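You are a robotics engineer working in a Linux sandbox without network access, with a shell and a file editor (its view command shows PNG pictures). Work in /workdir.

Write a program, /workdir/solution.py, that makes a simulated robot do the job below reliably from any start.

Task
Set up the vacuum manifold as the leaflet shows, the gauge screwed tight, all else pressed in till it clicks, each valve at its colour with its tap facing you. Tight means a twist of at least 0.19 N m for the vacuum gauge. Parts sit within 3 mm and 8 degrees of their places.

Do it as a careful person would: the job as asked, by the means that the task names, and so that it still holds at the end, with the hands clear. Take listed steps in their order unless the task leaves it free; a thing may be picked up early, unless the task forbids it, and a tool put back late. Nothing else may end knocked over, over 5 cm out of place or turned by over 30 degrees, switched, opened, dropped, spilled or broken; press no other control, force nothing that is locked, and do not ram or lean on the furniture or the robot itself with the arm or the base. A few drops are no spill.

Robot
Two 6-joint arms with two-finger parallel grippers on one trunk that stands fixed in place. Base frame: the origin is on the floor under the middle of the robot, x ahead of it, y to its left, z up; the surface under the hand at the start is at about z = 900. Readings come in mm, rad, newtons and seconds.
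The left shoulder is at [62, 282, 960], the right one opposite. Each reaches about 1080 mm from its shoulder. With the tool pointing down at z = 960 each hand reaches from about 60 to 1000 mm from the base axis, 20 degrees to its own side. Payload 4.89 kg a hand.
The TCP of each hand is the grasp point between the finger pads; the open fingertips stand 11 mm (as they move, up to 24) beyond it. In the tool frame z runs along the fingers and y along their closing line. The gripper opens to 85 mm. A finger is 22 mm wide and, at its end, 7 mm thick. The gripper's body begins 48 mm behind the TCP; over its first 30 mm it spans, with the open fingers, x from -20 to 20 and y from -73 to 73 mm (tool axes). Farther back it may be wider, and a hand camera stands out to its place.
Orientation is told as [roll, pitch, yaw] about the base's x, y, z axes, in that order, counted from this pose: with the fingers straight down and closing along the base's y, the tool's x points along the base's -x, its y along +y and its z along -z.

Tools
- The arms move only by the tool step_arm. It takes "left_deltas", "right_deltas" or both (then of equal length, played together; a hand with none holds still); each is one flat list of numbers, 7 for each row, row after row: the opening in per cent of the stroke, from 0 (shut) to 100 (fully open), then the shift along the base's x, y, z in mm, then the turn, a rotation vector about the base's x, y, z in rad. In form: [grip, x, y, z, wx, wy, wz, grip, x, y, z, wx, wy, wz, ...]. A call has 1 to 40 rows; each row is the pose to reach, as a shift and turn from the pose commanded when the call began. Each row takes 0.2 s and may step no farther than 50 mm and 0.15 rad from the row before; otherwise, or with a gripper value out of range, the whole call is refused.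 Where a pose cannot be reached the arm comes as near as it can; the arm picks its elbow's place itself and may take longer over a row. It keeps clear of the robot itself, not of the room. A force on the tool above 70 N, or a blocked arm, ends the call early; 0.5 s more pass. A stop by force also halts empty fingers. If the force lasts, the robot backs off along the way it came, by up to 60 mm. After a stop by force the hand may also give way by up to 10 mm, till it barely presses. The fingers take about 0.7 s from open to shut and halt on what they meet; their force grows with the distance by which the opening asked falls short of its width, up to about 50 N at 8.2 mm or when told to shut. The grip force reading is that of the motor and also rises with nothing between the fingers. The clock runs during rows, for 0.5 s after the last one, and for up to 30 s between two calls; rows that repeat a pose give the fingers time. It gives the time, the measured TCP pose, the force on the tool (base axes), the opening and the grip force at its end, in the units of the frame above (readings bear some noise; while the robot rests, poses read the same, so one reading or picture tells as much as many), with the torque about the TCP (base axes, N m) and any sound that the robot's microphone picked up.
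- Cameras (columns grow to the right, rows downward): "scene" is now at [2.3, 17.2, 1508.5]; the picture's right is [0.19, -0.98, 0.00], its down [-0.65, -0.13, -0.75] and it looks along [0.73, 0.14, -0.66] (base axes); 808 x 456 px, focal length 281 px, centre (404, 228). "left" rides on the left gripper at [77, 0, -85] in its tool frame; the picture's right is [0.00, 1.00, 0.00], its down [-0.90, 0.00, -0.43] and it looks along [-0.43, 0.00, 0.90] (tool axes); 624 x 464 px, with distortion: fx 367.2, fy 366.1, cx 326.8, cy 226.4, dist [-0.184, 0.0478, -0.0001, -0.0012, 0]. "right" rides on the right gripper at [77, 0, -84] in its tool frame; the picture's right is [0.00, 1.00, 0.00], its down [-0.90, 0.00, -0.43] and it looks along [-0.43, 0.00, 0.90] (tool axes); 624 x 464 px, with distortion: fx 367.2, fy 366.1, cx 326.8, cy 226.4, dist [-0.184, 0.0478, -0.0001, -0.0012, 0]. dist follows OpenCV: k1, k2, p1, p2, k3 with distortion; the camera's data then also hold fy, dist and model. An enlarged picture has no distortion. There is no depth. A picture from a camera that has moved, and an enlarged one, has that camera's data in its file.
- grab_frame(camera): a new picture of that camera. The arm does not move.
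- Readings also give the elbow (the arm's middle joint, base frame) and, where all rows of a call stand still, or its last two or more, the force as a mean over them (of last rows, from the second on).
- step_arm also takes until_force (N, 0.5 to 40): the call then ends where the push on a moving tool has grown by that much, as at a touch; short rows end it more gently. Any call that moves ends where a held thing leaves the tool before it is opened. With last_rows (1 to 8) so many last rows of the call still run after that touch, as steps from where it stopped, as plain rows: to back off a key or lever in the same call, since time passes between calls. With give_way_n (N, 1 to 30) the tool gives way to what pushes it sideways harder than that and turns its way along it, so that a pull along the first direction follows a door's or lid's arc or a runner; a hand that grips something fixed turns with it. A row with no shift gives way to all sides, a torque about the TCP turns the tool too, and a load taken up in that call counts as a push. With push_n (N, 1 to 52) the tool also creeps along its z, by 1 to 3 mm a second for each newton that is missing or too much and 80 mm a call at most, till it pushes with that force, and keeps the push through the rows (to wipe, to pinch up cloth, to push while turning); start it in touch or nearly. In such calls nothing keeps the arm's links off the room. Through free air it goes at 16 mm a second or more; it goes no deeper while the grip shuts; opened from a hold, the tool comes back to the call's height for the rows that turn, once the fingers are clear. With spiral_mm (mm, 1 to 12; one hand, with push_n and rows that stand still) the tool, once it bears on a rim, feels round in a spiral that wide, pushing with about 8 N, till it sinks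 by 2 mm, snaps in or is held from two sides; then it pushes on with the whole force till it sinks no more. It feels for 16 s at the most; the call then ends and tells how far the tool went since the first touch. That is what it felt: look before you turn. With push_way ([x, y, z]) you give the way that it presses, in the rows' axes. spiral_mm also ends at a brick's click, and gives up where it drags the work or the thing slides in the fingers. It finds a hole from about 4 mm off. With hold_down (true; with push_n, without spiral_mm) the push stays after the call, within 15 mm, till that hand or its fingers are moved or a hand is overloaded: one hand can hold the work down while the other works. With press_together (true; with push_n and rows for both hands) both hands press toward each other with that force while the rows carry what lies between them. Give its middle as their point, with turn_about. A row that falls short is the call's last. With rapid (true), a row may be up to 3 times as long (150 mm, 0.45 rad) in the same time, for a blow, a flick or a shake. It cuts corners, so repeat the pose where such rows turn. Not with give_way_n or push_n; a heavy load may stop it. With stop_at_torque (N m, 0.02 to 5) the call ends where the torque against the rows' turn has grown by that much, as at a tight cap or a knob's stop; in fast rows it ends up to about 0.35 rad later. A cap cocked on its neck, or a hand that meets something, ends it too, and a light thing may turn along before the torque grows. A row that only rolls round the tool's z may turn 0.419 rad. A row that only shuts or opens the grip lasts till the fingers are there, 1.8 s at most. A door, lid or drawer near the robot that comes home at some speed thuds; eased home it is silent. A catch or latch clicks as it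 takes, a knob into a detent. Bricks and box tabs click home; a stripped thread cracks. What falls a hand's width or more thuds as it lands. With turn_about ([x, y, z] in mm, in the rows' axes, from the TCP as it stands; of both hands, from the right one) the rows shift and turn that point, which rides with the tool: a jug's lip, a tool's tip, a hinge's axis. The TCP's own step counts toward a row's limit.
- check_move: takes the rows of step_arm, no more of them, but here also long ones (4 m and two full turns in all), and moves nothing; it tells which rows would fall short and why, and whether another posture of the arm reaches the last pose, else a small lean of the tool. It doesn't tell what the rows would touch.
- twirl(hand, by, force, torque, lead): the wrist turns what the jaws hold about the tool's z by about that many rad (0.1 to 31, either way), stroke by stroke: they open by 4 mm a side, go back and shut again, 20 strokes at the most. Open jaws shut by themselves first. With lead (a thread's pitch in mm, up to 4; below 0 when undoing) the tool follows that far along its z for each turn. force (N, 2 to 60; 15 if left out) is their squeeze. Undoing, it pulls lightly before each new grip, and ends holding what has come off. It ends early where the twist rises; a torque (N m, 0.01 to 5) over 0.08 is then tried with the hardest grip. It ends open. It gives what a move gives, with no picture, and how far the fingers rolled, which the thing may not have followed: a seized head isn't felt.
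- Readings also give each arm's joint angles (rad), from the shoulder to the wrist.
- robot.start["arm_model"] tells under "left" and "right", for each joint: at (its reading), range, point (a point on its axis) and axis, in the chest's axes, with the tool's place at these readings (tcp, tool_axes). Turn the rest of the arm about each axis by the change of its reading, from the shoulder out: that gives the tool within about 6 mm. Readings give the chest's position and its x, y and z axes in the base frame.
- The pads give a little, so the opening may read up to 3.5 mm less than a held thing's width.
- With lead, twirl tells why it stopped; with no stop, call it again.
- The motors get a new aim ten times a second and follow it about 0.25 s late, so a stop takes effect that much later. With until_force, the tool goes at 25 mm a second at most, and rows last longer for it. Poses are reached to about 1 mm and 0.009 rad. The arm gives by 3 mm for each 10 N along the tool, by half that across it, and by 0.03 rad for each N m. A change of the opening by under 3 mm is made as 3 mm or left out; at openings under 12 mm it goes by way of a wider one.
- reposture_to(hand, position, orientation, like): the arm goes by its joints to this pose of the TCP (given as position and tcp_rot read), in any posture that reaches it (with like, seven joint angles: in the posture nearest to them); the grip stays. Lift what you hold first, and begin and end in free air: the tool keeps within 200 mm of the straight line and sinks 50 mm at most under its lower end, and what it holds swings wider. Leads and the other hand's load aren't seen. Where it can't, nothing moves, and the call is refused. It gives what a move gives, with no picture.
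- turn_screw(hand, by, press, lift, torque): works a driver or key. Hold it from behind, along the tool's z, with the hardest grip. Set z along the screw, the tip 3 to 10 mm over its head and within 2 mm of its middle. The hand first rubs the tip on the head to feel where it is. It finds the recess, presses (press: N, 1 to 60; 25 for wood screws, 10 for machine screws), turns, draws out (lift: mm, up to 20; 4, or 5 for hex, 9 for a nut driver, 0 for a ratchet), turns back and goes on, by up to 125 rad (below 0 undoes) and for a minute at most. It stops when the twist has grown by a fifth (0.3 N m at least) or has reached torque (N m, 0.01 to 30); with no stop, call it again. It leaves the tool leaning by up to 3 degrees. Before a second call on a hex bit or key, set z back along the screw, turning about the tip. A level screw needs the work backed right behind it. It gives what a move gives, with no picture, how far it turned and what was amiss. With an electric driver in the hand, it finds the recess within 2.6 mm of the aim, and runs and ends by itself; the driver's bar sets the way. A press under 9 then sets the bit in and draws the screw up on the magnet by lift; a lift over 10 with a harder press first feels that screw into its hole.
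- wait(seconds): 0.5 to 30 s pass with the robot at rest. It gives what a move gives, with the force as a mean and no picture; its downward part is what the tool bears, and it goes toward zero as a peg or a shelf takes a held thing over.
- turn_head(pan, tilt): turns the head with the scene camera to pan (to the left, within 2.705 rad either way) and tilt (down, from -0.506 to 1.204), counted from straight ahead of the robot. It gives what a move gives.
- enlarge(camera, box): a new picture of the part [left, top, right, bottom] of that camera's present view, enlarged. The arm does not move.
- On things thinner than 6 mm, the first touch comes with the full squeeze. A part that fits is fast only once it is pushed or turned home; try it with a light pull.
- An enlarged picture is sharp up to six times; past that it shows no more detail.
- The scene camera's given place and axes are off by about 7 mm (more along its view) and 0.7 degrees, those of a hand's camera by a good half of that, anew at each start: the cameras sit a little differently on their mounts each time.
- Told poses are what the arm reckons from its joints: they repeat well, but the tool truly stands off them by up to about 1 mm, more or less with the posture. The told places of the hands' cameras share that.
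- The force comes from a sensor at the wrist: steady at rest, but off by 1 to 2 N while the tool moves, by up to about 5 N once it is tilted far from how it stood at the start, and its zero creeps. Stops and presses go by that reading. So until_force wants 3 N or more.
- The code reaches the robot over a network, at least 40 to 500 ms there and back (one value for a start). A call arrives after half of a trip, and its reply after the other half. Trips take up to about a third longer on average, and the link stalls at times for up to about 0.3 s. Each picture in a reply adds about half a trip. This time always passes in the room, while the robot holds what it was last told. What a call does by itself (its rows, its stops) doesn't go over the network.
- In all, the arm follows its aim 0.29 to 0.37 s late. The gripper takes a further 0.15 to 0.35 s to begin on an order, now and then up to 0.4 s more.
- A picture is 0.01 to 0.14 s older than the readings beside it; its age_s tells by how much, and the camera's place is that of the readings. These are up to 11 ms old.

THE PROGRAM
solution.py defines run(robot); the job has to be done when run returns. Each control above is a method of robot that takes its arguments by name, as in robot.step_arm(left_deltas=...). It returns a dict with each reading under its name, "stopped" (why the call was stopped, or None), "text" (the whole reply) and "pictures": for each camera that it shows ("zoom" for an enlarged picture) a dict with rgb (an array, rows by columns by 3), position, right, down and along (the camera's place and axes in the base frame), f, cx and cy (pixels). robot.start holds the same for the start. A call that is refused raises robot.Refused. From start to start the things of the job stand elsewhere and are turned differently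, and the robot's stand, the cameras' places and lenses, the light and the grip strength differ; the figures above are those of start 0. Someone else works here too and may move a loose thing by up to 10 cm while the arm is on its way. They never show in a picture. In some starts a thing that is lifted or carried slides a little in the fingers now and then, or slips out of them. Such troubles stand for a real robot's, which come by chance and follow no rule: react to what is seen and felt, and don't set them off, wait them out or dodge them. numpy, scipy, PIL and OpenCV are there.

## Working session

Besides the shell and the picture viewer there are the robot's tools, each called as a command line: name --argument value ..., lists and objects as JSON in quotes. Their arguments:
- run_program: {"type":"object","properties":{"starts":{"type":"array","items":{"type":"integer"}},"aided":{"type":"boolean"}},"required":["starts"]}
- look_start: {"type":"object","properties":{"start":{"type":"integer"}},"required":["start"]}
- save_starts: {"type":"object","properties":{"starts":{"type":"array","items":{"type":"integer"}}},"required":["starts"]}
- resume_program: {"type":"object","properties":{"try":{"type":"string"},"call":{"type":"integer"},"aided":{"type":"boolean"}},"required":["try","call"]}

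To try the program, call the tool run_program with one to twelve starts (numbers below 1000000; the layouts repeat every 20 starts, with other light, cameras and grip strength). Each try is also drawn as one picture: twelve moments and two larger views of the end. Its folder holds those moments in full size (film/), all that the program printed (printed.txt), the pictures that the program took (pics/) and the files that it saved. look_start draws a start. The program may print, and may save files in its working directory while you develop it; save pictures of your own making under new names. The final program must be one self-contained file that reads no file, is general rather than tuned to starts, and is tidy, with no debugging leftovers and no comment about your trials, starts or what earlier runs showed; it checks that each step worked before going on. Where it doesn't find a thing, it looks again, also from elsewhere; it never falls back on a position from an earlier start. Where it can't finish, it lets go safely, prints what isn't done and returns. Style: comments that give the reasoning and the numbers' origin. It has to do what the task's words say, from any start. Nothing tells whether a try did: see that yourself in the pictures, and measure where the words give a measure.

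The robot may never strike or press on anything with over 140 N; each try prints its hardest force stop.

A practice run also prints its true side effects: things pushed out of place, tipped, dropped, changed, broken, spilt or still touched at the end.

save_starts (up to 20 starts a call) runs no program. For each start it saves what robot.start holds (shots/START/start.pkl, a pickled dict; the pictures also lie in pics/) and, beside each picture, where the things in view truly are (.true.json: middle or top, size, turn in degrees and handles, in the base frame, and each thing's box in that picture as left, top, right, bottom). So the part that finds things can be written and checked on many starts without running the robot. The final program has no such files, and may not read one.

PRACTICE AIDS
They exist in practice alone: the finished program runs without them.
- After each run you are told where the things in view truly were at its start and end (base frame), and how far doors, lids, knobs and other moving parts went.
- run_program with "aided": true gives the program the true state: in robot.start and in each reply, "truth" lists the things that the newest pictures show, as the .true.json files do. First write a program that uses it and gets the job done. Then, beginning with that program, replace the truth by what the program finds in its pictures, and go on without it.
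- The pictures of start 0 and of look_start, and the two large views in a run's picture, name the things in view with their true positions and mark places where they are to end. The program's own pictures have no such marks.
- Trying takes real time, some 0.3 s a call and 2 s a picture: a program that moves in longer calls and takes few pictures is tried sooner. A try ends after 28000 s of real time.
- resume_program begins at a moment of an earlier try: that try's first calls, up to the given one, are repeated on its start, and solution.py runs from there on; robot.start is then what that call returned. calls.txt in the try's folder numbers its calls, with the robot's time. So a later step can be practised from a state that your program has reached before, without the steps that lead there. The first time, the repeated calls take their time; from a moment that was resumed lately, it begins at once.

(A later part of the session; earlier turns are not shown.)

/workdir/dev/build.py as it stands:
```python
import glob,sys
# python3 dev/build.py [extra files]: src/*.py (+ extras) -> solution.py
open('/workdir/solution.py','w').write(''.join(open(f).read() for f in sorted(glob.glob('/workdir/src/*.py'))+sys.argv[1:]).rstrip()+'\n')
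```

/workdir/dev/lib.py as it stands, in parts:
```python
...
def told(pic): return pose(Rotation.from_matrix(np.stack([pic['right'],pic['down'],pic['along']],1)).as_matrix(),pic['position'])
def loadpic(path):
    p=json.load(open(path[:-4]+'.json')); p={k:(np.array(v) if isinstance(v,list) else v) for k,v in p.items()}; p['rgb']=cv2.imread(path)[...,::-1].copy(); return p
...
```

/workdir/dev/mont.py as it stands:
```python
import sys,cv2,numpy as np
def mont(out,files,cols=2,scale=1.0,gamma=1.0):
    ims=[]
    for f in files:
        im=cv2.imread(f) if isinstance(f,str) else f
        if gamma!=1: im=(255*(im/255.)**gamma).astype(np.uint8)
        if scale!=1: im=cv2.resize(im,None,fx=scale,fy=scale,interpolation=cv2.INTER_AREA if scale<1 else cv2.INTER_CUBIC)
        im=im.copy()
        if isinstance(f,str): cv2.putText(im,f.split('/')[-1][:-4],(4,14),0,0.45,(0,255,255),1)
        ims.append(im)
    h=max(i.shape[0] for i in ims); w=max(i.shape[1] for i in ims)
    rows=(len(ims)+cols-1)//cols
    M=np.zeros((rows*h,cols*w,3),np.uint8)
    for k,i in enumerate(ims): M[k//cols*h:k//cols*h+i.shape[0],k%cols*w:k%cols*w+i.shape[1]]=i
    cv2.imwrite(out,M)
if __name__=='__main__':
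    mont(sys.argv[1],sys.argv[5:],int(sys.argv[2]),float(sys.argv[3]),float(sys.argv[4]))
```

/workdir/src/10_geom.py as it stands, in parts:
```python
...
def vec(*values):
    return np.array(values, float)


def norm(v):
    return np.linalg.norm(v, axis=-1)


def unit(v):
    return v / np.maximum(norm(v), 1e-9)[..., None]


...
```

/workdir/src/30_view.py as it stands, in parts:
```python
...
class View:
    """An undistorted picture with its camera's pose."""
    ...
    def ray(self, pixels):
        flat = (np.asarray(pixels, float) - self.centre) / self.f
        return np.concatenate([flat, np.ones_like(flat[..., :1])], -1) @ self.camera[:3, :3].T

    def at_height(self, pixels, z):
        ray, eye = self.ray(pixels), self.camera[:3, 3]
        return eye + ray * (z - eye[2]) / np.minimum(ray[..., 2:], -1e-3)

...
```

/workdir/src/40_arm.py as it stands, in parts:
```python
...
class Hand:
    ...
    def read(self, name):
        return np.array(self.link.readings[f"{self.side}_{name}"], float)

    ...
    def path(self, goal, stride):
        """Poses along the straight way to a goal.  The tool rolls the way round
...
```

run_program --starts '[30,31,32,33,34,35,36,37,38,39]' --aided true

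```text
start 30: the program ran to its end; ended at 32 s after 28 calls; force stops 0; side effects: none; picture: runs/011_start30/film.png
truly, at the start (base frame, mm): vacuum gauge middle [757.0, -298.0, 950.0], turned -90.0 degrees; luer stopper middle [628.0, 366.0, 911.0], turned -59.0 degrees; luer stopper middle [717.0, 264.0, 911.0], turned -126.0 degrees; red luer valve middle [871.0, 376.0, 912.0], turned 14.0 degrees; yellow luer valve middle [750.0, 466.0, 916.0], turned -139.0 degrees; green luer valve middle [848.0, 464.0, 914.0], turned -136.0 degrees; blue luer valve middle [686.0, 390.0, 917.0], turned 175.0 degrees; binding column middle [722.0, -190.0, 942.0], turned -90.0 degrees; binding column middle [722.0, -240.0, 942.0], turned -90.0 degrees; binding column middle [792.0, -190.0, 942.0], turned -90.0 degrees; binding column middle [792.0, -240.0, 942.0], turned -90.0 degrees; vacuum manifold middle [707.0, 58.0, 934.0], turned -90.0 degrees; valve holder middle [757.0, 360.0, 912.0], turned -90.0 degrees; manifold tray middle [757.0, 60.0, 906.0], turned -90.0 degrees; column holder middle [757.0, -240.0, 921.0], turned -90.0 degrees
truly, at the end (base frame, mm): vacuum gauge middle [757.0, -298.0, 950.0], turned -90.0 degrees; luer stopper middle [628.0, 366.0, 911.0], turned -59.0 degrees; luer stopper middle [717.0, 264.0, 911.0], turned -126.0 degrees; red luer valve middle [871.0, 376.0, 912.0], turned 14.0 degrees; yellow luer valve middle [750.0, 466.0, 916.0], turned -139.0 degrees; green luer valve middle [848.0, 464.0, 914.0], turned -136.0 degrees; blue luer valve middle [686.0, 390.0, 917.0], turned 175.0 degrees; binding column middle [722.0, -190.0, 942.0], turned -90.0 degrees; binding column middle [722.0, -240.0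, 942.0], turned -90.0 degrees; binding column middle [792.0, -190.0, 942.0], turned -90.0 degrees; binding column middle [792.0, -240.0, 942.0], turned -90.0 degrees; column holder middle [757.0, -240.0, 921.0], turned -90.0 degrees; valve holder middle [757.0, 360.0, 912.0], turned -90.0 degrees; vacuum manifold middle [707.0, 58.0, 934.0], turned -90.0 degrees; manifold tray middle [757.0, 60.0, 906.0], turned -90.0 degrees

start 31: the program ran to its end; ended at 28 s after 28 calls; force stops 0; side effects: none; picture: runs/011_start31/film.png
truly, at the start (base frame, mm): vacuum gauge middle [757.0, -298.0, 950.0], turned -90.0 degrees; luer stopper middle [844.0, 403.0, 911.0], turned 49.0 degrees; luer stopper middle [798.0, 517.0, 907.0], turned 27.0 degrees; red luer valve middle [867.0, 313.0, 912.0], turned -149.0 degrees; yellow luer valve middle [717.0, 415.0, 931.0], turned -90.0 degrees; green luer valve middle [787.0, 415.0, 931.0], turned -90.0 degrees; blue luer valve middle [717.0, 360.0, 931.0], turned -90.0 degrees; binding column middle [722.0, -190.0, 942.0], turned -90.0 degrees; binding column middle [722.0, -240.0, 942.0], turned -90.0 degrees; binding column middle [792.0, -190.0, 942.0], turned -90.0 degrees; binding column middle [792.0, -240.0, 942.0], turned -90.0 degrees; valve holder middle [757.0, 360.0, 912.0], turned -90.0 degrees; vacuum manifold middle [707.0, 58.0, 934.0], turned -90.0 degrees
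truly, at the end (base frame, mm): vacuum gauge middle [757.0, -298.0, 950.0], turned -90.0 degrees; luer stopper middle [844.0, 403.0, 911.0], turned 49.0 degrees; luer stopper middle [798.0, 517.0, 907.0], turned 27.0 degrees; red luer valve middle [867.0, 313.0, 912.0], turned -149.0 degrees; yellow luer valve middle [717.0, 415.0, 931.0], turned -90.0 degrees; green luer valve middle [787.0, 415.0, 931.0], turned -90.0 degrees; blue luer valve middle [717.0, 360.0, 931.0], turned -90.0 degrees; binding column middle [722.0, -190.0, 942.0], turned -90.0 degrees; binding column middle [722.0, -240.0, 942.0], turned -90.0 degrees; binding column middle [792.0, -190.0, 942.0], turned -90.0 degrees; binding column middle [792.0, -240.0, 942.0], turned -90.0 degrees; column holder middle [757.0, -240.0, 921.0], turned -90.0 degrees; valve holder middle [757.0, 360.0, 912.0], turned -90.0 degrees; vacuum manifold middle [707.0, 58.0, 934.0], turned -90.0 degrees; manifold tray middle [757.0, 60.0, 906.0], turned -90.0 degrees

start 32: the program ran to its end; ended at 29 s after 28 calls; force stops 0; side effects: none; picture: runs/011_start32/film.png
truly, at the start (base frame, mm): vacuum gauge middle [757.0, -298.0, 950.0], turned -90.0 degrees; luer stopper middle [866.0, 23.0, 911.0], turned 68.0 degrees; luer stopper middle [644.0, 365.0, 911.0], turned 13.0 degrees; red luer valve middle [879.0, 334.0, 912.0], turned -93.0 degrees; yellow luer valve middle [732.0, 467.0, 916.0], turned -93.0 degrees; green luer valve middle [876.0, 453.0, 912.0], turned 131.0 degrees; blue luer valve middle [717.0, 360.0, 931.0], turned -90.0 degrees; binding column middle [722.0, -190.0, 942.0], turned -90.0 degrees; binding column middle [722.0, -240.0, 942.0], turned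 -90.0 degrees; binding column middle [792.0, -190.0, 942.0], turned -90.0 degrees; binding column middle [792.0, -240.0, 942.0], turned -90.0 degrees; vacuum manifold middle [707.0, 58.0, 934.0], turned -90.0 degrees; valve holder middle [757.0, 360.0, 912.0], turned -90.0 degrees; manifold tray middle [757.0, 60.0, 906.0], turned -90.0 degrees; column holder middle [757.0, -240.0, 921.0], turned -90.0 degrees
truly, at the end (base frame, mm): vacuum gauge middle [757.0, -298.0, 950.0], turned -90.0 degrees; luer stopper middle [866.0, 23.0, 911.0], turned 68.0 degrees; luer stopper middle [644.0, 365.0, 911.0], turned 13.0 degrees; red luer valve middle [879.0, 334.0, 912.0], turned -93.0 degrees; yellow luer valve middle [732.0, 467.0, 916.0], turned -93.0 degrees; green luer valve middle [876.0, 453.0, 912.0], turned 131.0 degrees; blue luer valve middle [717.0, 360.0, 931.0], turned -90.0 degrees; binding column middle [722.0, -190.0, 942.0], turned -90.0 degrees; binding column middle [722.0, -240.0, 942.0], turned -90.0 degrees; binding column middle [792.0, -190.0, 942.0], turned -90.0 degrees; binding column middle [792.0, -240.0, 942.0], turned -90.0 degrees; column holder middle [757.0, -240.0, 921.0], turned -90.0 degrees; valve holder middle [757.0, 360.0, 912.0], turned -90.0 degrees; vacuum manifold middle [707.0, 58.0, 934.0], turned -90.0 degrees; manifold tray middle [757.0, 60.0, 906.0], turned -90.0 degrees

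start 33: the program crashed; ended at 27 s after 22 calls; force stops 0; side effects: none; picture: runs/011_start33/film.png
truly, at the start (base frame, mm): vacuum gauge middle [857.0, -248.0, 950.0], turned -90.0 degrees; luer stopper middle [968.0, 200.0, 911.0], turned -9.0 degrees; luer stopper middle [737.0, 435.0, 911.0], turned 53.0 degrees; red luer valve middle [982.0, 395.0, 912.0], turned 134.0 degrees; yellow luer valve middle [830.0, 511.0, 915.0], turned -63.0 degrees; green luer valve middle [884.0, 563.0, 908.0], turned 92.0 degrees; blue luer valve middle [817.0, 410.0, 931.0], turned -90.0 degrees; binding column middle [822.0, -140.0, 942.0], turned -90.0 degrees; binding column middle [822.0, -190.0, 942.0], turned -90.0 degrees; binding column middle [892.0, -140.0, 942.0], turned -90.0 degrees; binding column middle [892.0, -190.0, 942.0], turned -90.0 degrees; vacuum manifold middle [807.0, 108.0, 934.0], turned -90.0 degrees; valve holder middle [857.0, 410.0, 912.0], turned -90.0 degrees; manifold tray middle [857.0, 110.0, 906.0], turned -90.0 degrees
truly, at the end (base frame, mm): vacuum gauge middle [857.0, -248.0, 950.0], turned -90.0 degrees; luer stopper middle [968.0, 200.0, 911.0], turned -9.0 degrees; luer stopper middle [737.0, 435.0, 911.0], turned 53.0 degrees; red luer valve middle [982.0, 395.0, 912.0], turned 134.0 degrees; blue luer valve middle [817.0, 410.0, 931.0], turned -90.0 degrees; binding column middle [822.0, -140.0, 942.0], turned -90.0 degrees; binding column middle [822.0, -190.0, 942.0], turned -90.0 degrees; binding column middle [892.0, -140.0, 942.0], turned -90.0 degrees; binding column middle [892.0, -190.0, 942.0], turned -90.0 degrees; vacuum manifold middle [807.0, 108.0, 934.0], turned -90.0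 degrees; manifold tray middle [857.0, 110.0, 906.0], turned -90.0 degrees; valve holder middle [857.0, 410.0, 912.0], turned -90.0 degrees; column holder middle [857.0, -190.0, 921.0], turned -90.0 degrees
Traceback (most recent call last):
  File "solution.py", line 525, in run
    L.move(upright(vec(cx-60,cy+20,1180))); shot(L,'middle')
    ~~~~~~^^^^^^^^^^^^^^^^^^^^^^^^^^^^^^^^
  File "solution.py", line 473, in move
    raise Trouble(f"the {self.side} arm fell short of its goal")
<run_path>.Trouble: the left arm fell short of its goal

start 34: the program crashed; ended at 0 s after 0 calls; force stops 0; side effects: none; picture: runs/011_start34/film.png
truly, at the start (base frame, mm): vacuum gauge middle [757.0, -298.0, 950.0], turned -90.0 degrees; luer stopper middle [837.0, 273.0, 911.0], turned -151.0 degrees; luer stopper middle [679.0, 435.0, 911.0], turned -5.0 degrees; red luer valve middle [885.0, 362.0, 912.0], turned -127.0 degrees; yellow luer valve middle [715.0, 467.0, 916.0], turned -104.0 degrees; green luer valve middle [869.0, 462.0, 912.0], turned 86.0 degrees; blue luer valve middle [717.0, 360.0, 931.0], turned -90.0 degrees; binding column middle [722.0, -190.0, 942.0], turned -90.0 degrees; binding column middle [722.0, -240.0, 942.0], turned -90.0 degrees; binding column middle [792.0, -190.0, 942.0], turned -90.0 degrees; binding column middle [792.0, -240.0, 942.0], turned -90.0 degrees; vacuum manifold middle [707.0, 58.0, 934.0], turned -90.0 degrees; column holder middle [757.0, -240.0, 921.0], turned -90.0 degrees
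truly, at the end (base frame, mm): vacuum gauge middle [757.0, -298.0, 950.0], turned -90.0 degrees; luer stopper middle [837.0, 273.0, 911.0], turned -151.0 degrees; luer stopper middle [679.0, 435.0, 911.0], turned -5.0 degrees; red luer valve middle [885.0, 362.0, 912.0], turned -127.0 degrees; yellow luer valve middle [715.0, 467.0, 916.0], turned -104.0 degrees; green luer valve middle [869.0, 462.0, 912.0], turned 86.0 degrees; blue luer valve middle [717.0, 360.0, 931.0], turned -90.0 degrees; binding column middle [722.0, -190.0, 942.0], turned -90.0 degrees; binding column middle [722.0, -240.0, 942.0], turned -90.0 degrees; binding column middle [792.0, -190.0, 942.0], turned -90.0 degrees; binding column middle [792.0, -240.0, 942.0], turned -90.0 degrees; vacuum manifold middle [707.0, 58.0, 934.0], turned -90.0 degrees; column holder middle [757.0, -240.0, 921.0], turned -90.0 degrees
Traceback (most recent call last):
  File "solution.py", line 513, in run
    c=T['manifold tray'] if 'manifold tray' in T else T['valve holder']-[0,300,0]
                                                      ~^^^^^^^^^^^^^^^^
KeyError: 'valve holder'

start 35: the program ran to its end; ended at 28 s after 28 calls; force stops 0; side effects: none; picture: runs/011_start35/film.png
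truly, at the start (base frame, mm): vacuum gauge middle [807.0, -248.0, 950.0], turned -90.0 degrees; luer stopper middle [902.0, 378.0, 911.0], turned 97.0 degrees; luer stopper middle [839.0, 148.0, 911.0], turned -30.0 degrees; red luer valve middle [903.0, 426.0, 912.0], turned -108.0 degrees; yellow luer valve middle [706.0, 461.0, 912.0], turned -146.0 degrees; green luer valve middle [891.0, 475.0, 912.0], turned -155.0 degrees; blue luer valve middle [730.0, 383.0, 912.0], turned -80.0 degrees; binding column middle [772.0, -140.0, 942.0], turned -90.0 degrees; binding column middle [772.0, -190.0, 942.0], turned -90.0 degrees; binding column middle [842.0, -140.0, 942.0], turned -90.0 degrees; binding column middle [842.0, -190.0, 942.0], turned -90.0 degrees; vacuum manifold middle [757.0, 108.0, 934.0], turned -90.0 degrees; manifold tray middle [807.0, 110.0, 906.0], turned -90.0 degrees; valve holder middle [807.0, 410.0, 912.0], turned -90.0 degrees
truly, at the end (base frame, mm): vacuum gauge middle [807.0, -248.0, 950.0], turned -90.0 degrees; luer stopper middle [902.0, 378.0, 911.0], turned 97.0 degrees; luer stopper middle [839.0, 148.0, 911.0], turned -30.0 degrees; red luer valve middle [903.0, 426.0, 912.0], turned -108.0 degrees; yellow luer valve middle [706.0, 461.0, 912.0], turned -146.0 degrees; green luer valve middle [891.0, 475.0, 912.0], turned -155.0 degrees; blue luer valve middle [730.0, 383.0, 912.0], turned -80.0 degrees; binding column middle [772.0, -140.0, 942.0], turned -90.0 degrees; binding column middle [772.0, -190.0, 942.0], turned -90.0 degrees; binding column middle [842.0, -140.0, 942.0], turned -90.0 degrees; binding column middle [842.0, -190.0, 942.0], turned -90.0 degrees; column holder middle [807.0, -190.0, 921.0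], turned -90.0 degrees; valve holder middle [807.0, 410.0, 912.0], turned -90.0 degrees; vacuum manifold middle [757.0, 108.0, 934.0], turned -90.0 degrees; manifold tray middle [807.0, 110.0, 906.0], turned -90.0 degrees

start 36: the program ran to its end; ended at 26 s after 28 calls; force stops 0; side effects: none; picture: runs/011_start36/film.png
truly, at the start (base frame, mm): vacuum gauge middle [707.0, -298.0, 950.0], turned -90.0 degrees; luer stopper middle [708.0, 277.0, 911.0], turned -149.0 degrees; luer stopper middle [633.0, 300.0, 911.0], turned -102.0 degrees; red luer valve middle [776.0, 297.0, 916.0], turned 47.0 degrees; yellow luer valve middle [694.0, 452.0, 912.0], turned -102.0 degrees; green luer valve middle [788.0, 419.0, 912.0], turned 98.0 degrees; blue luer valve middle [620.0, 368.0, 912.0], turned -106.0 degrees; binding column middle [672.0, -190.0, 942.0], turned -90.0 degrees; binding column middle [672.0, -240.0, 942.0], turned -90.0 degrees; binding column middle [742.0, -190.0, 942.0], turned -90.0 degrees; binding column middle [742.0, -240.0, 942.0], turned -90.0 degrees; column holder middle [707.0, -240.0, 921.0], turned -90.0 degrees; vacuum manifold middle [657.0, 58.0, 934.0], turned -90.0 degrees; valve holder middle [707.0, 360.0, 912.0], turned -90.0 degrees; manifold tray middle [707.0, 60.0, 906.0], turned -90.0 degrees
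truly, at the end (base frame, mm): vacuum gauge middle [707.0, -298.0, 950.0], turned -90.0 degrees; luer stopper middle [708.0, 277.0, 911.0], turned -149.0 degrees; luer stopper middle [633.0, 300.0, 911.0], turned -102.0 degrees; red luer valve middle [776.0, 297.0, 916.0], turned 47.0 degrees; yellow luer valve middle [694.0, 452.0, 912.0], turned -102.0 degrees; green luer valve middle [788.0, 419.0, 912.0], turned 98.0 degrees; blue luer valve middle [620.0, 368.0, 912.0], turned -106.0 degrees; binding column middle [672.0, -190.0, 942.0], turned -90.0 degrees; binding column middle [672.0, -240.0, 942.0], turned -90.0 degrees; binding column middle [742.0, -190.0, 942.0], turned -90.0 degrees; binding column middle [742.0, -240.0, 942.0], turned -90.0 degrees; column holder middle [707.0, -240.0, 921.0], turned -90.0 degrees; valve holder middle [707.0, 360.0, 912.0], turned -90.0 degrees; vacuum manifold middle [657.0, 58.0, 934.0], turned -90.0 degrees; manifold tray middle [707.0, 60.0, 906.0], turned -90.0 degrees

start 37: the program ran to its end; ended at 29 s after 28 calls; force stops 0; side effects: none; picture: runs/011_start37/film.png
truly, at the start (base frame, mm): vacuum gauge middle [657.0, -298.0, 950.0], turned -90.0 degrees; luer stopper middle [790.0, 158.0, 911.0], turned 146.0 degrees; luer stopper middle [714.0, 232.0, 911.0], turned 133.0 degrees; red luer valve middle [766.0, 305.0, 912.0], turned -80.0 degrees; yellow luer valve middle [653.0, 456.0, 912.0], turned 147.0 degrees; green luer valve middle [750.0, 456.0, 912.0], turned -159.0 degrees; blue luer valve middle [580.0, 349.0, 912.0], turned -77.0 degrees; binding column middle [622.0, -190.0, 942.0], turned -90.0 degrees; binding column middle [622.0, -240.0, 942.0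], turned -90.0 degrees; binding column middle [692.0, -190.0, 942.0], turned -90.0 degrees; binding column middle [692.0, -240.0, 942.0], turned -90.0 degrees; valve holder middle [657.0, 360.0, 912.0], turned -90.0 degrees; vacuum manifold middle [607.0, 58.0, 934.0], turned -90.0 degrees; manifold tray middle [657.0, 60.0, 906.0], turned -90.0 degrees; foil cap middle [965.0, 325.0, 1066.0], turned 95.0 degrees
truly, at the end (base frame, mm): vacuum gauge middle [657.0, -298.0, 950.0], turned -90.0 degrees; luer stopper middle [790.0, 158.0, 911.0], turned 146.0 degrees; luer stopper middle [714.0, 232.0, 911.0], turned 133.0 degrees; red luer valve middle [766.0, 305.0, 912.0], turned -80.0 degrees; yellow luer valve middle [653.0, 456.0, 912.0], turned 147.0 degrees; green luer valve middle [750.0, 456.0, 912.0], turned -159.0 degrees; blue luer valve middle [580.0, 349.0, 912.0], turned -77.0 degrees; binding column middle [622.0, -190.0, 942.0], turned -90.0 degrees; binding column middle [622.0, -240.0, 942.0], turned -90.0 degrees; binding column middle [692.0, -190.0, 942.0], turned -90.0 degrees; binding column middle [692.0, -240.0, 942.0], turned -90.0 degrees; column holder middle [657.0, -240.0, 921.0], turned -90.0 degrees; valve holder middle [657.0, 360.0, 912.0], turned -90.0 degrees; vacuum manifold middle [607.0, 58.0, 934.0], turned -90.0 degrees; manifold tray middle [657.0, 60.0, 906.0], turned -90.0 degrees

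start 38: the program ran to its end; ended at 32 s after 28 calls; force stops 0; side effects: none; picture: runs/011_start38/film.png
truly, at the start (base frame, mm): vacuum gauge middle [757.0, -298.0, 950.0], turned -90.0 degrees; luer stopper middle [837.0, 188.0, 911.0], turned 25.0 degrees; luer stopper middle [673.0, 333.0, 911.0], turned -135.0 degrees; red luer valve middle [798.0, 263.0, 912.0], turned 167.0 degrees; yellow luer valve middle [651.0, 396.0, 912.0], turned 54.0 degrees; green luer valve middle [829.0, 399.0, 912.0], turned -165.0 degrees; blue luer valve middle [658.0, 301.0, 912.0], turned 103.0 degrees; binding column middle [722.0, -190.0, 942.0], turned -90.0 degrees; binding column middle [722.0, -240.0, 942.0], turned -90.0 degrees; binding column middle [792.0, -190.0, 942.0], turned -90.0 degrees; binding column middle [792.0, -240.0, 942.0], turned -90.0 degrees; vacuum manifold middle [707.0, 58.0, 934.0], turned -90.0 degrees; valve holder middle [757.0, 360.0, 912.0], turned -90.0 degrees; column holder middle [757.0, -240.0, 921.0], turned -90.0 degrees; manifold tray middle [757.0, 60.0, 906.0], turned -90.0 degrees
truly, at the end (base frame, mm): vacuum gauge middle [757.0, -298.0, 950.0], turned -90.0 degrees; luer stopper middle [837.0, 188.0, 911.0], turned 25.0 degrees; luer stopper middle [673.0, 333.0, 911.0], turned -135.0 degrees; red luer valve middle [798.0, 263.0, 912.0], turned 167.0 degrees; yellow luer valve middle [651.0, 396.0, 912.0], turned 54.0 degrees; green luer valve middle [829.0, 399.0, 912.0], turned -165.0 degrees; blue luer valve middle [658.0, 301.0, 912.0], turned 103.0 degrees; binding column middle [722.0, -190.0, 942.0], turned -90.0 degrees; binding column middle [722.0, -240.0, 942.0],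 turned -90.0 degrees; binding column middle [792.0, -190.0, 942.0], turned -90.0 degrees; binding column middle [792.0, -240.0, 942.0], turned -90.0 degrees; column holder middle [757.0, -240.0, 921.0], turned -90.0 degrees; valve holder middle [757.0, 360.0, 912.0], turned -90.0 degrees; vacuum manifold middle [707.0, 58.0, 934.0], turned -90.0 degrees; manifold tray middle [757.0, 60.0, 906.0], turned -90.0 degrees

start 39: the program ran to its end; ended at 35 s after 28 calls; force stops 0; side effects: none; picture: runs/011_start39/film.png
truly, at the start (base frame, mm): vacuum gauge middle [707.0, -298.0, 950.0], turned -90.0 degrees; luer stopper middle [810.0, 43.0, 911.0], turned -97.0 degrees; luer stopper middle [582.0, 121.0, 911.0], turned -49.0 degrees; red luer valve middle [785.0, 392.0, 912.0], turned -70.0 degrees; yellow luer valve middle [692.0, 470.0, 918.0], turned -113.0 degrees; green luer valve middle [745.0, 477.0, 918.0], turned -59.0 degrees; blue luer valve middle [619.0, 441.0, 912.0], turned 120.0 degrees; binding column middle [672.0, -190.0, 942.0], turned -90.0 degrees; binding column middle [672.0, -240.0, 942.0], turned -90.0 degrees; binding column middle [742.0, -190.0, 942.0], turned -90.0 degrees; binding column middle [742.0, -240.0, 942.0], turned -90.0 degrees; valve holder middle [707.0, 360.0, 912.0], turned -90.0 degrees; vacuum manifold middle [657.0, 58.0, 934.0], turned -90.0 degrees; manifold tray middle [707.0, 60.0, 906.0], turned -90.0 degrees; foil cap middle [1015.0, 325.0, 1066.0], turned 95.0 degrees
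truly, at the end (base frame, mm): vacuum gauge middle [707.0, -298.0, 950.0], turned -90.0 degrees; luer stopper middle [810.0, 43.0, 911.0], turned -97.0 degrees; luer stopper middle [582.0, 121.0, 911.0], turned -49.0 degrees; red luer valve middle [785.0, 392.0, 912.0], turned -70.0 degrees; yellow luer valve middle [692.0, 470.0, 918.0], turned -113.0 degrees; green luer valve middle [745.0, 477.0, 918.0], turned -59.0 degrees; blue luer valve middle [619.0, 441.0, 912.0], turned 120.0 degrees; binding column middle [672.0, -190.0, 942.0], turned -90.0 degrees; binding column middle [672.0, -240.0, 942.0], turned -90.0 degrees; binding column middle [742.0, -190.0, 942.0], turned -90.0 degrees; binding column middle [742.0, -240.0, 942.0], turned -90.0 degrees; column holder middle [707.0, -240.0, 921.0], turned -90.0 degrees; valve holder middle [707.0, 360.0, 912.0], turned -90.0 degrees; vacuum manifold middle [657.0, 58.0, 934.0], turned -90.0 degrees; manifold tray middle [707.0, 60.0, 906.0], turned -90.0 degrees
```

```bash
cd /workdir; cat >> dev/lib.py <<'E'
import os
def logs(pattern='runs/01[012]_start*'):
    for d in sorted(glob.glob('/workdir/'+pattern),key=lambda s:int(s.split('start')[1])):
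        if os.path.exists(d+'/log.pkl'): yield int(d.split('start')[1]),pickle.load(open(d+'/log.pkl','rb'))
def bgr(p): return np.ascontiguousarray(p['rgb'][...,::-1]).astype(np.uint8)
def label(im,t): im=im.copy(); cv2.putText(im,str(t),(4,22),0,0.8,(0,255,255),2); return im
E
cat > /tmp/a.py <<'E'
exec(open('dev/lib.py').read())
ims=[];hi=[]
for s,L in logs():
    for e in L:
        if e['tag']=='survey': ims.append(label(bgr(e['pic'])[::-1,::-1][40:,40:560],s))
        if e['tag']=='high': hi.append(label(bgr(e['pic'])[::-1,::-1],s))
print(e['pic']['f'],[ (e['tag'],round(e['pic']['f']),round(e['pic']['cx']),round(e['pic']['cy']),e['pic']['rgb'].shape) for e in L])
mont('v/a.png',ims,4,0.9,0.8); mont('v/b.png',hi,4,0.7,0.8)
E
python3 /tmp/a.py
```

```text
902.4 [('pads', 513, 310, 75, (458, 624, 3)), ('pads', 874, 311, -25, (458, 624, 3)), ('pads', 513, 310, 75, (458, 624, 3)), ('pads', 874, 311, -25, (458, 624, 3)), ('high', 299, 323, 223, (458, 624, 3)), ('survey', 299, 323, 223, (458, 624, 3)), ('zoom red luer valve', 2127, 88, 3, (458, 624, 3)), ('zoom yellow luer valve', 1907, -331, 437, (458, 624, 3)), ('zoom green luer valve', 2049, -372, 178, (458, 624, 3)), ('zoom blue luer valve', 1682, -157, 773, (458, 624, 3)), ('middle', 299, 323, 223, (458, 624, 3)), ('zoom luer stopper', 2116, 500, -103, (458, 624, 3)), ('zoom luer stopper', 1572, 101, 925, (458, 624, 3)), ('rack', 299, 323, 223, (458, 624, 3)), ('rackzoom', 902, 390, 207, (458, 624, 3))]
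```

View /workdir/v/a.png

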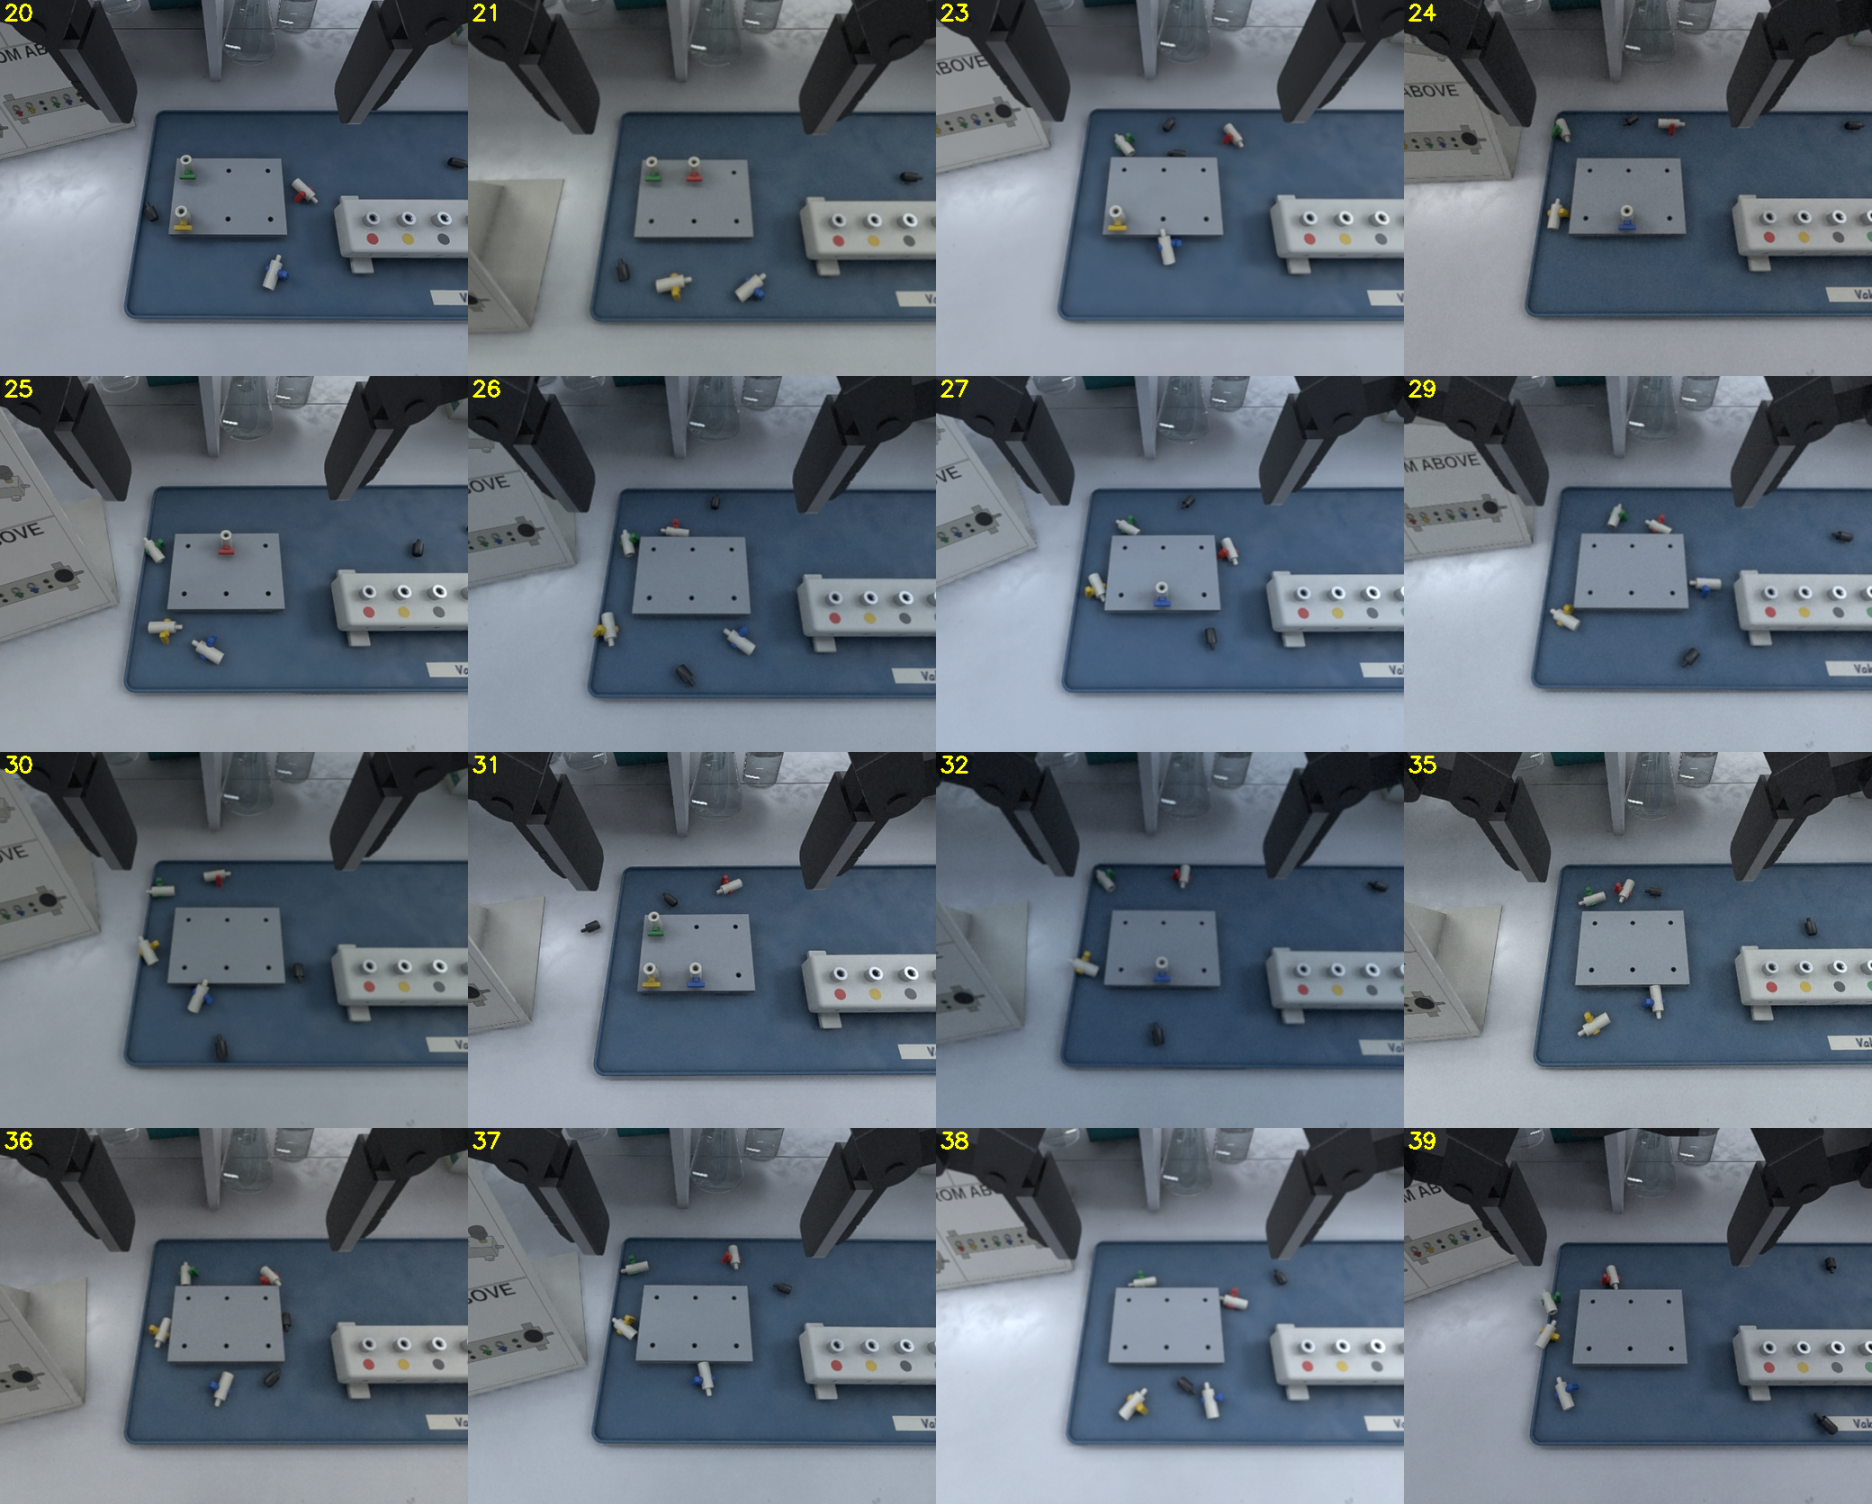

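```bash
cd /workdir; cat > /tmp/a.py <<'E'
exec(open('dev/lib.py').read())
ims=[]
for s,L in logs():
    if s in (25,36):
        for e in L:
            if e['tag']=='high': ims.append(label(bgr(e['pic']),s))
for s in (5,16):
    p=loadpic(f'shots/{s}/pics/000_scene.png'); ims.append(bgr(p))
mont('v/a.png',ims,2,1.15,0.8)
E
python3 /tmp/a.py
```

```text
(no output)
```

View /workdir/v/a.png

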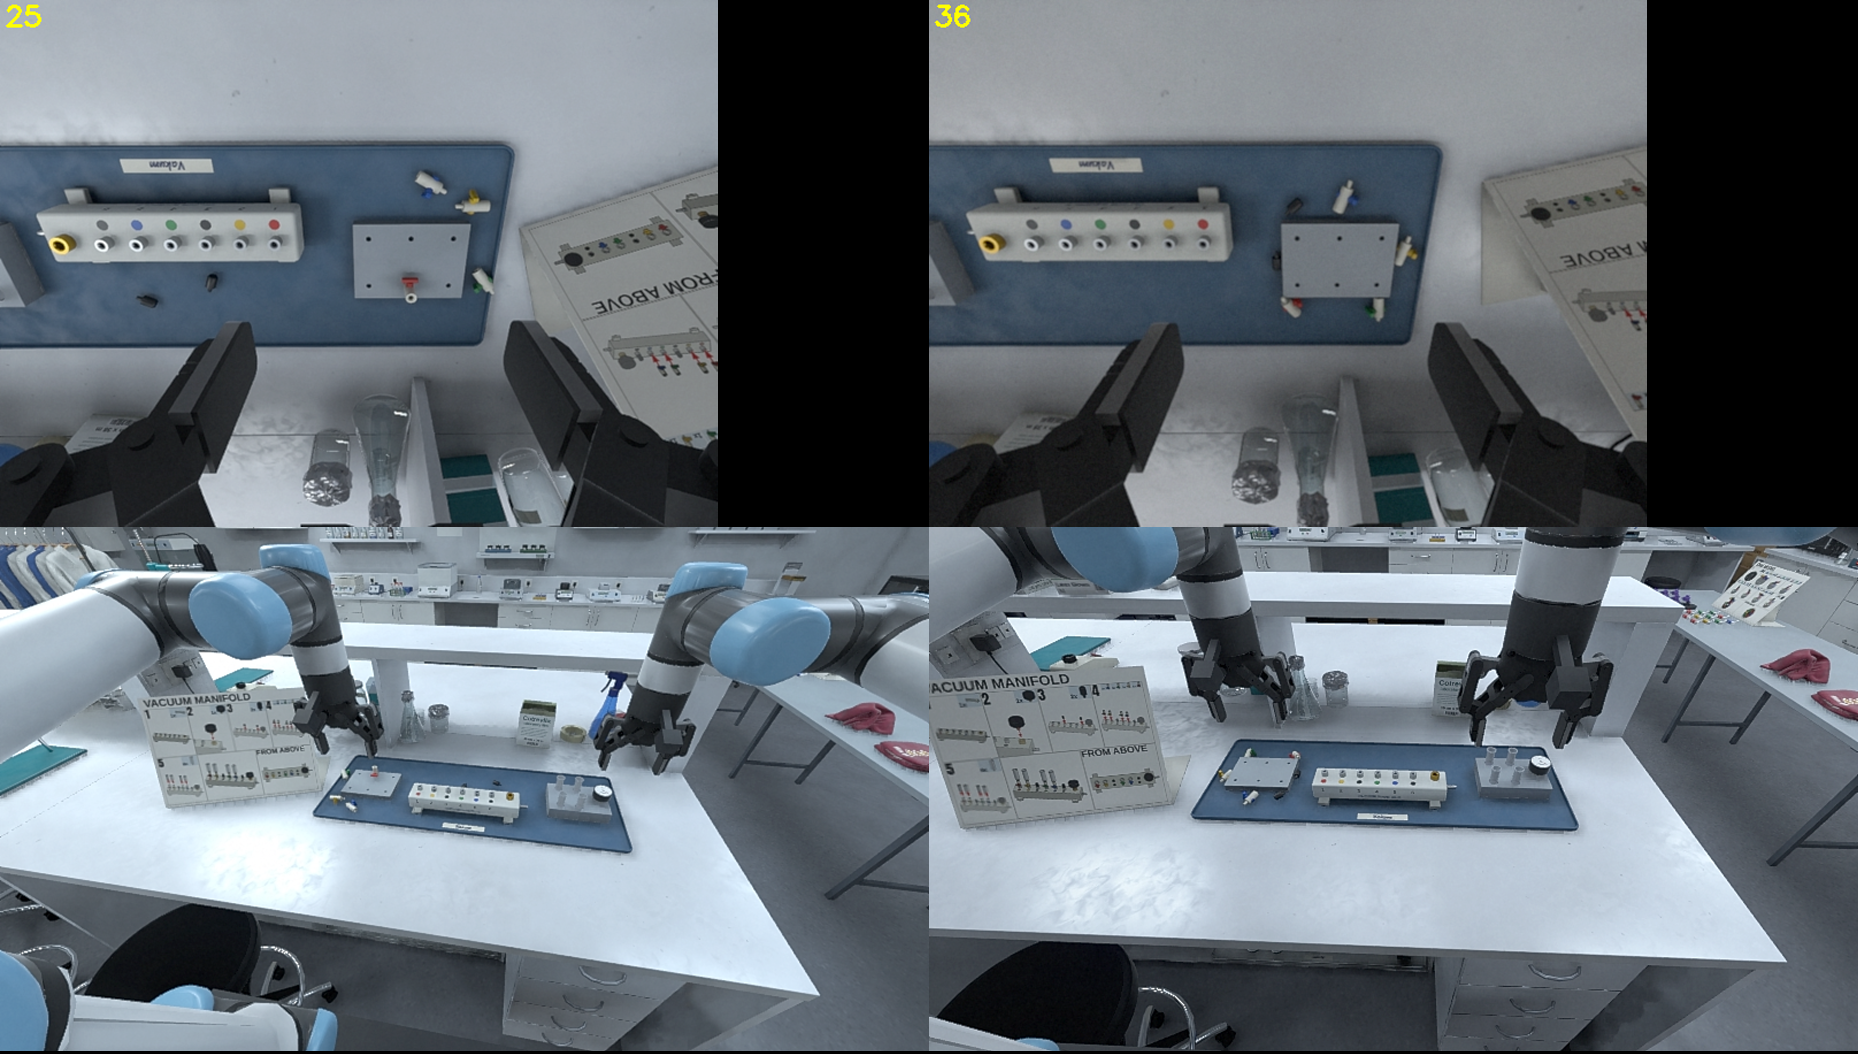

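```bash
cd /workdir; cat > /tmp/a.py <<'E'
exec(open('dev/lib.py').read())
D=dict(logs())
e=[e for e in D[25] if e['tag']=='high'][0]; v=View(e['pic'],told(e['pic'])); c=vec(707,110,900)
for n,u in (('post foot',(420,378)),('leaf corner',(522,226)),('leaf bottom',(716,167)),('table front',(400,0))): print(n,v.at_height(vec(*u)/1.15,900)-c)
p=loadpic('shots/16/pics/000_scene.png'); v=View(p,told(p)); c=vec(707,60,900); o=vec(929,527)
px=lambda x,y:(vec(x,y)-o)/1.15
def plane(u,p0,n): r=v.ray(u); e=v.camera[:3,3]; return e+r*((p0-e)@n)/(r@n)
a=v.at_height(px(1620,737),900); print('end post',a-c,'table front',v.at_height(px(1784,961),900)-c,v.at_height(px(930,933),900)-c)
print('shelf top front',plane(px(1680,607),a,X)-c,'shelf under',plane(px(1678,622),a,X)-c,plane(px(1300,617),a,X)-c)
b0,b1=v.at_height(px(1172,804),900),v.at_height(px(961,828),900); print('leaf',b0-c,b1-c,norm(b1-b0),'top',plane(px(1142,666),b0,unit(b1-b0))-c, 'base back',v.at_height(px(1187,757),900)-c)
p=loadpic('shots/5/pics/000_scene.png'); v=View(p,told(p)); c=vec(707,110,900); o=vec(0,527)
b0,b1=v.at_height(px(166,807),900),v.at_height(px(318,792),900); print('leaf',b0-c,b1-c,norm(b1-b0),'top',plane(px(141,698),b0,unit(b1-b0))-c)
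# leaflet corner in all surveys, by eye
pts={20:(134,125),21:(528,330),23:(1050,145),24:(1512,180),25:(117,603),26:(576,565),27:(1037,545),29:(1532,542),30:(100,928),31:(532,1020),32:(1022,1028),35:(1480,1037),36:(84,1402),37:(586,1365),38:(1072,1290),39:(1520,1268)}
for k,(s,L) in enumerate(D.items()):
    e=[e for e in L if e['tag']=='survey'][0]; v=View(e['pic'],told(e['pic']))
    u=(vec(*pts[s])-[k%4*468,k//4*376])/0.9+[40,40]; u=vec(623,457)-u
    print(s,v.at_height(u,900)[:2]-(e['T'][:2,3]+[60,-290]),end=' | ')
E
python3 /tmp/a.py
```

```text
post foot [227.51 332.53   0.  ]
leaf corner [-44.55 452.84   0.  ]
leaf bottom [-122.52  679.47    0.  ]
table front [-292.59  280.22    0.  ]
end post [ 253.92 -668.26    0.  ] table front [-396.8  -670.87    0.  ] [-420.78  750.06    0.  ]
shelf top front [ 253.92 -665.76  353.47] shelf under [ 253.92 -677.16  320.71] [253.92 220.38 318.27]
leaf [-87.97 494.44   0.  ] [-185.84  918.88    0.  ] 435.57175999013475 top [ 60.03 528.57 270.67] base back [ 94.83 544.67   0.  ]
leaf [-179.04  830.1     0.  ] [-57.14 435.81   0.  ] 412.7018057720128 top [-28.12 876.76 255.57]
20 [126.94 455.72] | 21 [-164.86  494.83] | 23 [ 89.04 479.54] | 24 [ 29.09 477.77] | 25 [-42.55 451.01] | 26 [ 13.39 474.51] | 27 [ 45.94 491.21] | 29 [ 52.05 451.72] | 30 [ 34.68 490.77] | 31 [-96.31 508.23] | 32 [-105.05  479.19] | 35 [-115.93  488.03] | 36 [-103.13  480.79] | 37 [-55.41 446.59] | 38 [ 57.78 439.7 ] | 39 [ 97.87 478.4 ] | 
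```

```bash
cd /workdir
cat > /tmp/a.py <<'E'
exec(open('dev/lib.py').read())
D=dict(logs()); ims=[]
for s,n in ((23,'blue'),(24,'green'),(24,'yellow'),(25,'green'),(26,'yellow'),(32,'yellow'),(39,'yellow'),(36,'red'),(36,'stopper'),(31,'stopper')):
    ims.append(label(bgr([e for e in D[s] if n in e['tag']][-1 if s==31 else 0]['pic']),s))
for s in (20,32): ims.append(bgr([e for e in D[s] if e['tag']=='rackzoom'][0]['pic']))
for s in (20,32): ims+= [bgr(e['pic']) for e in D[s][:2]]
mont('v/a.png',ims,4,0.7,0.75)
E
python3 /tmp/a.py
```

```text
(no output)
```

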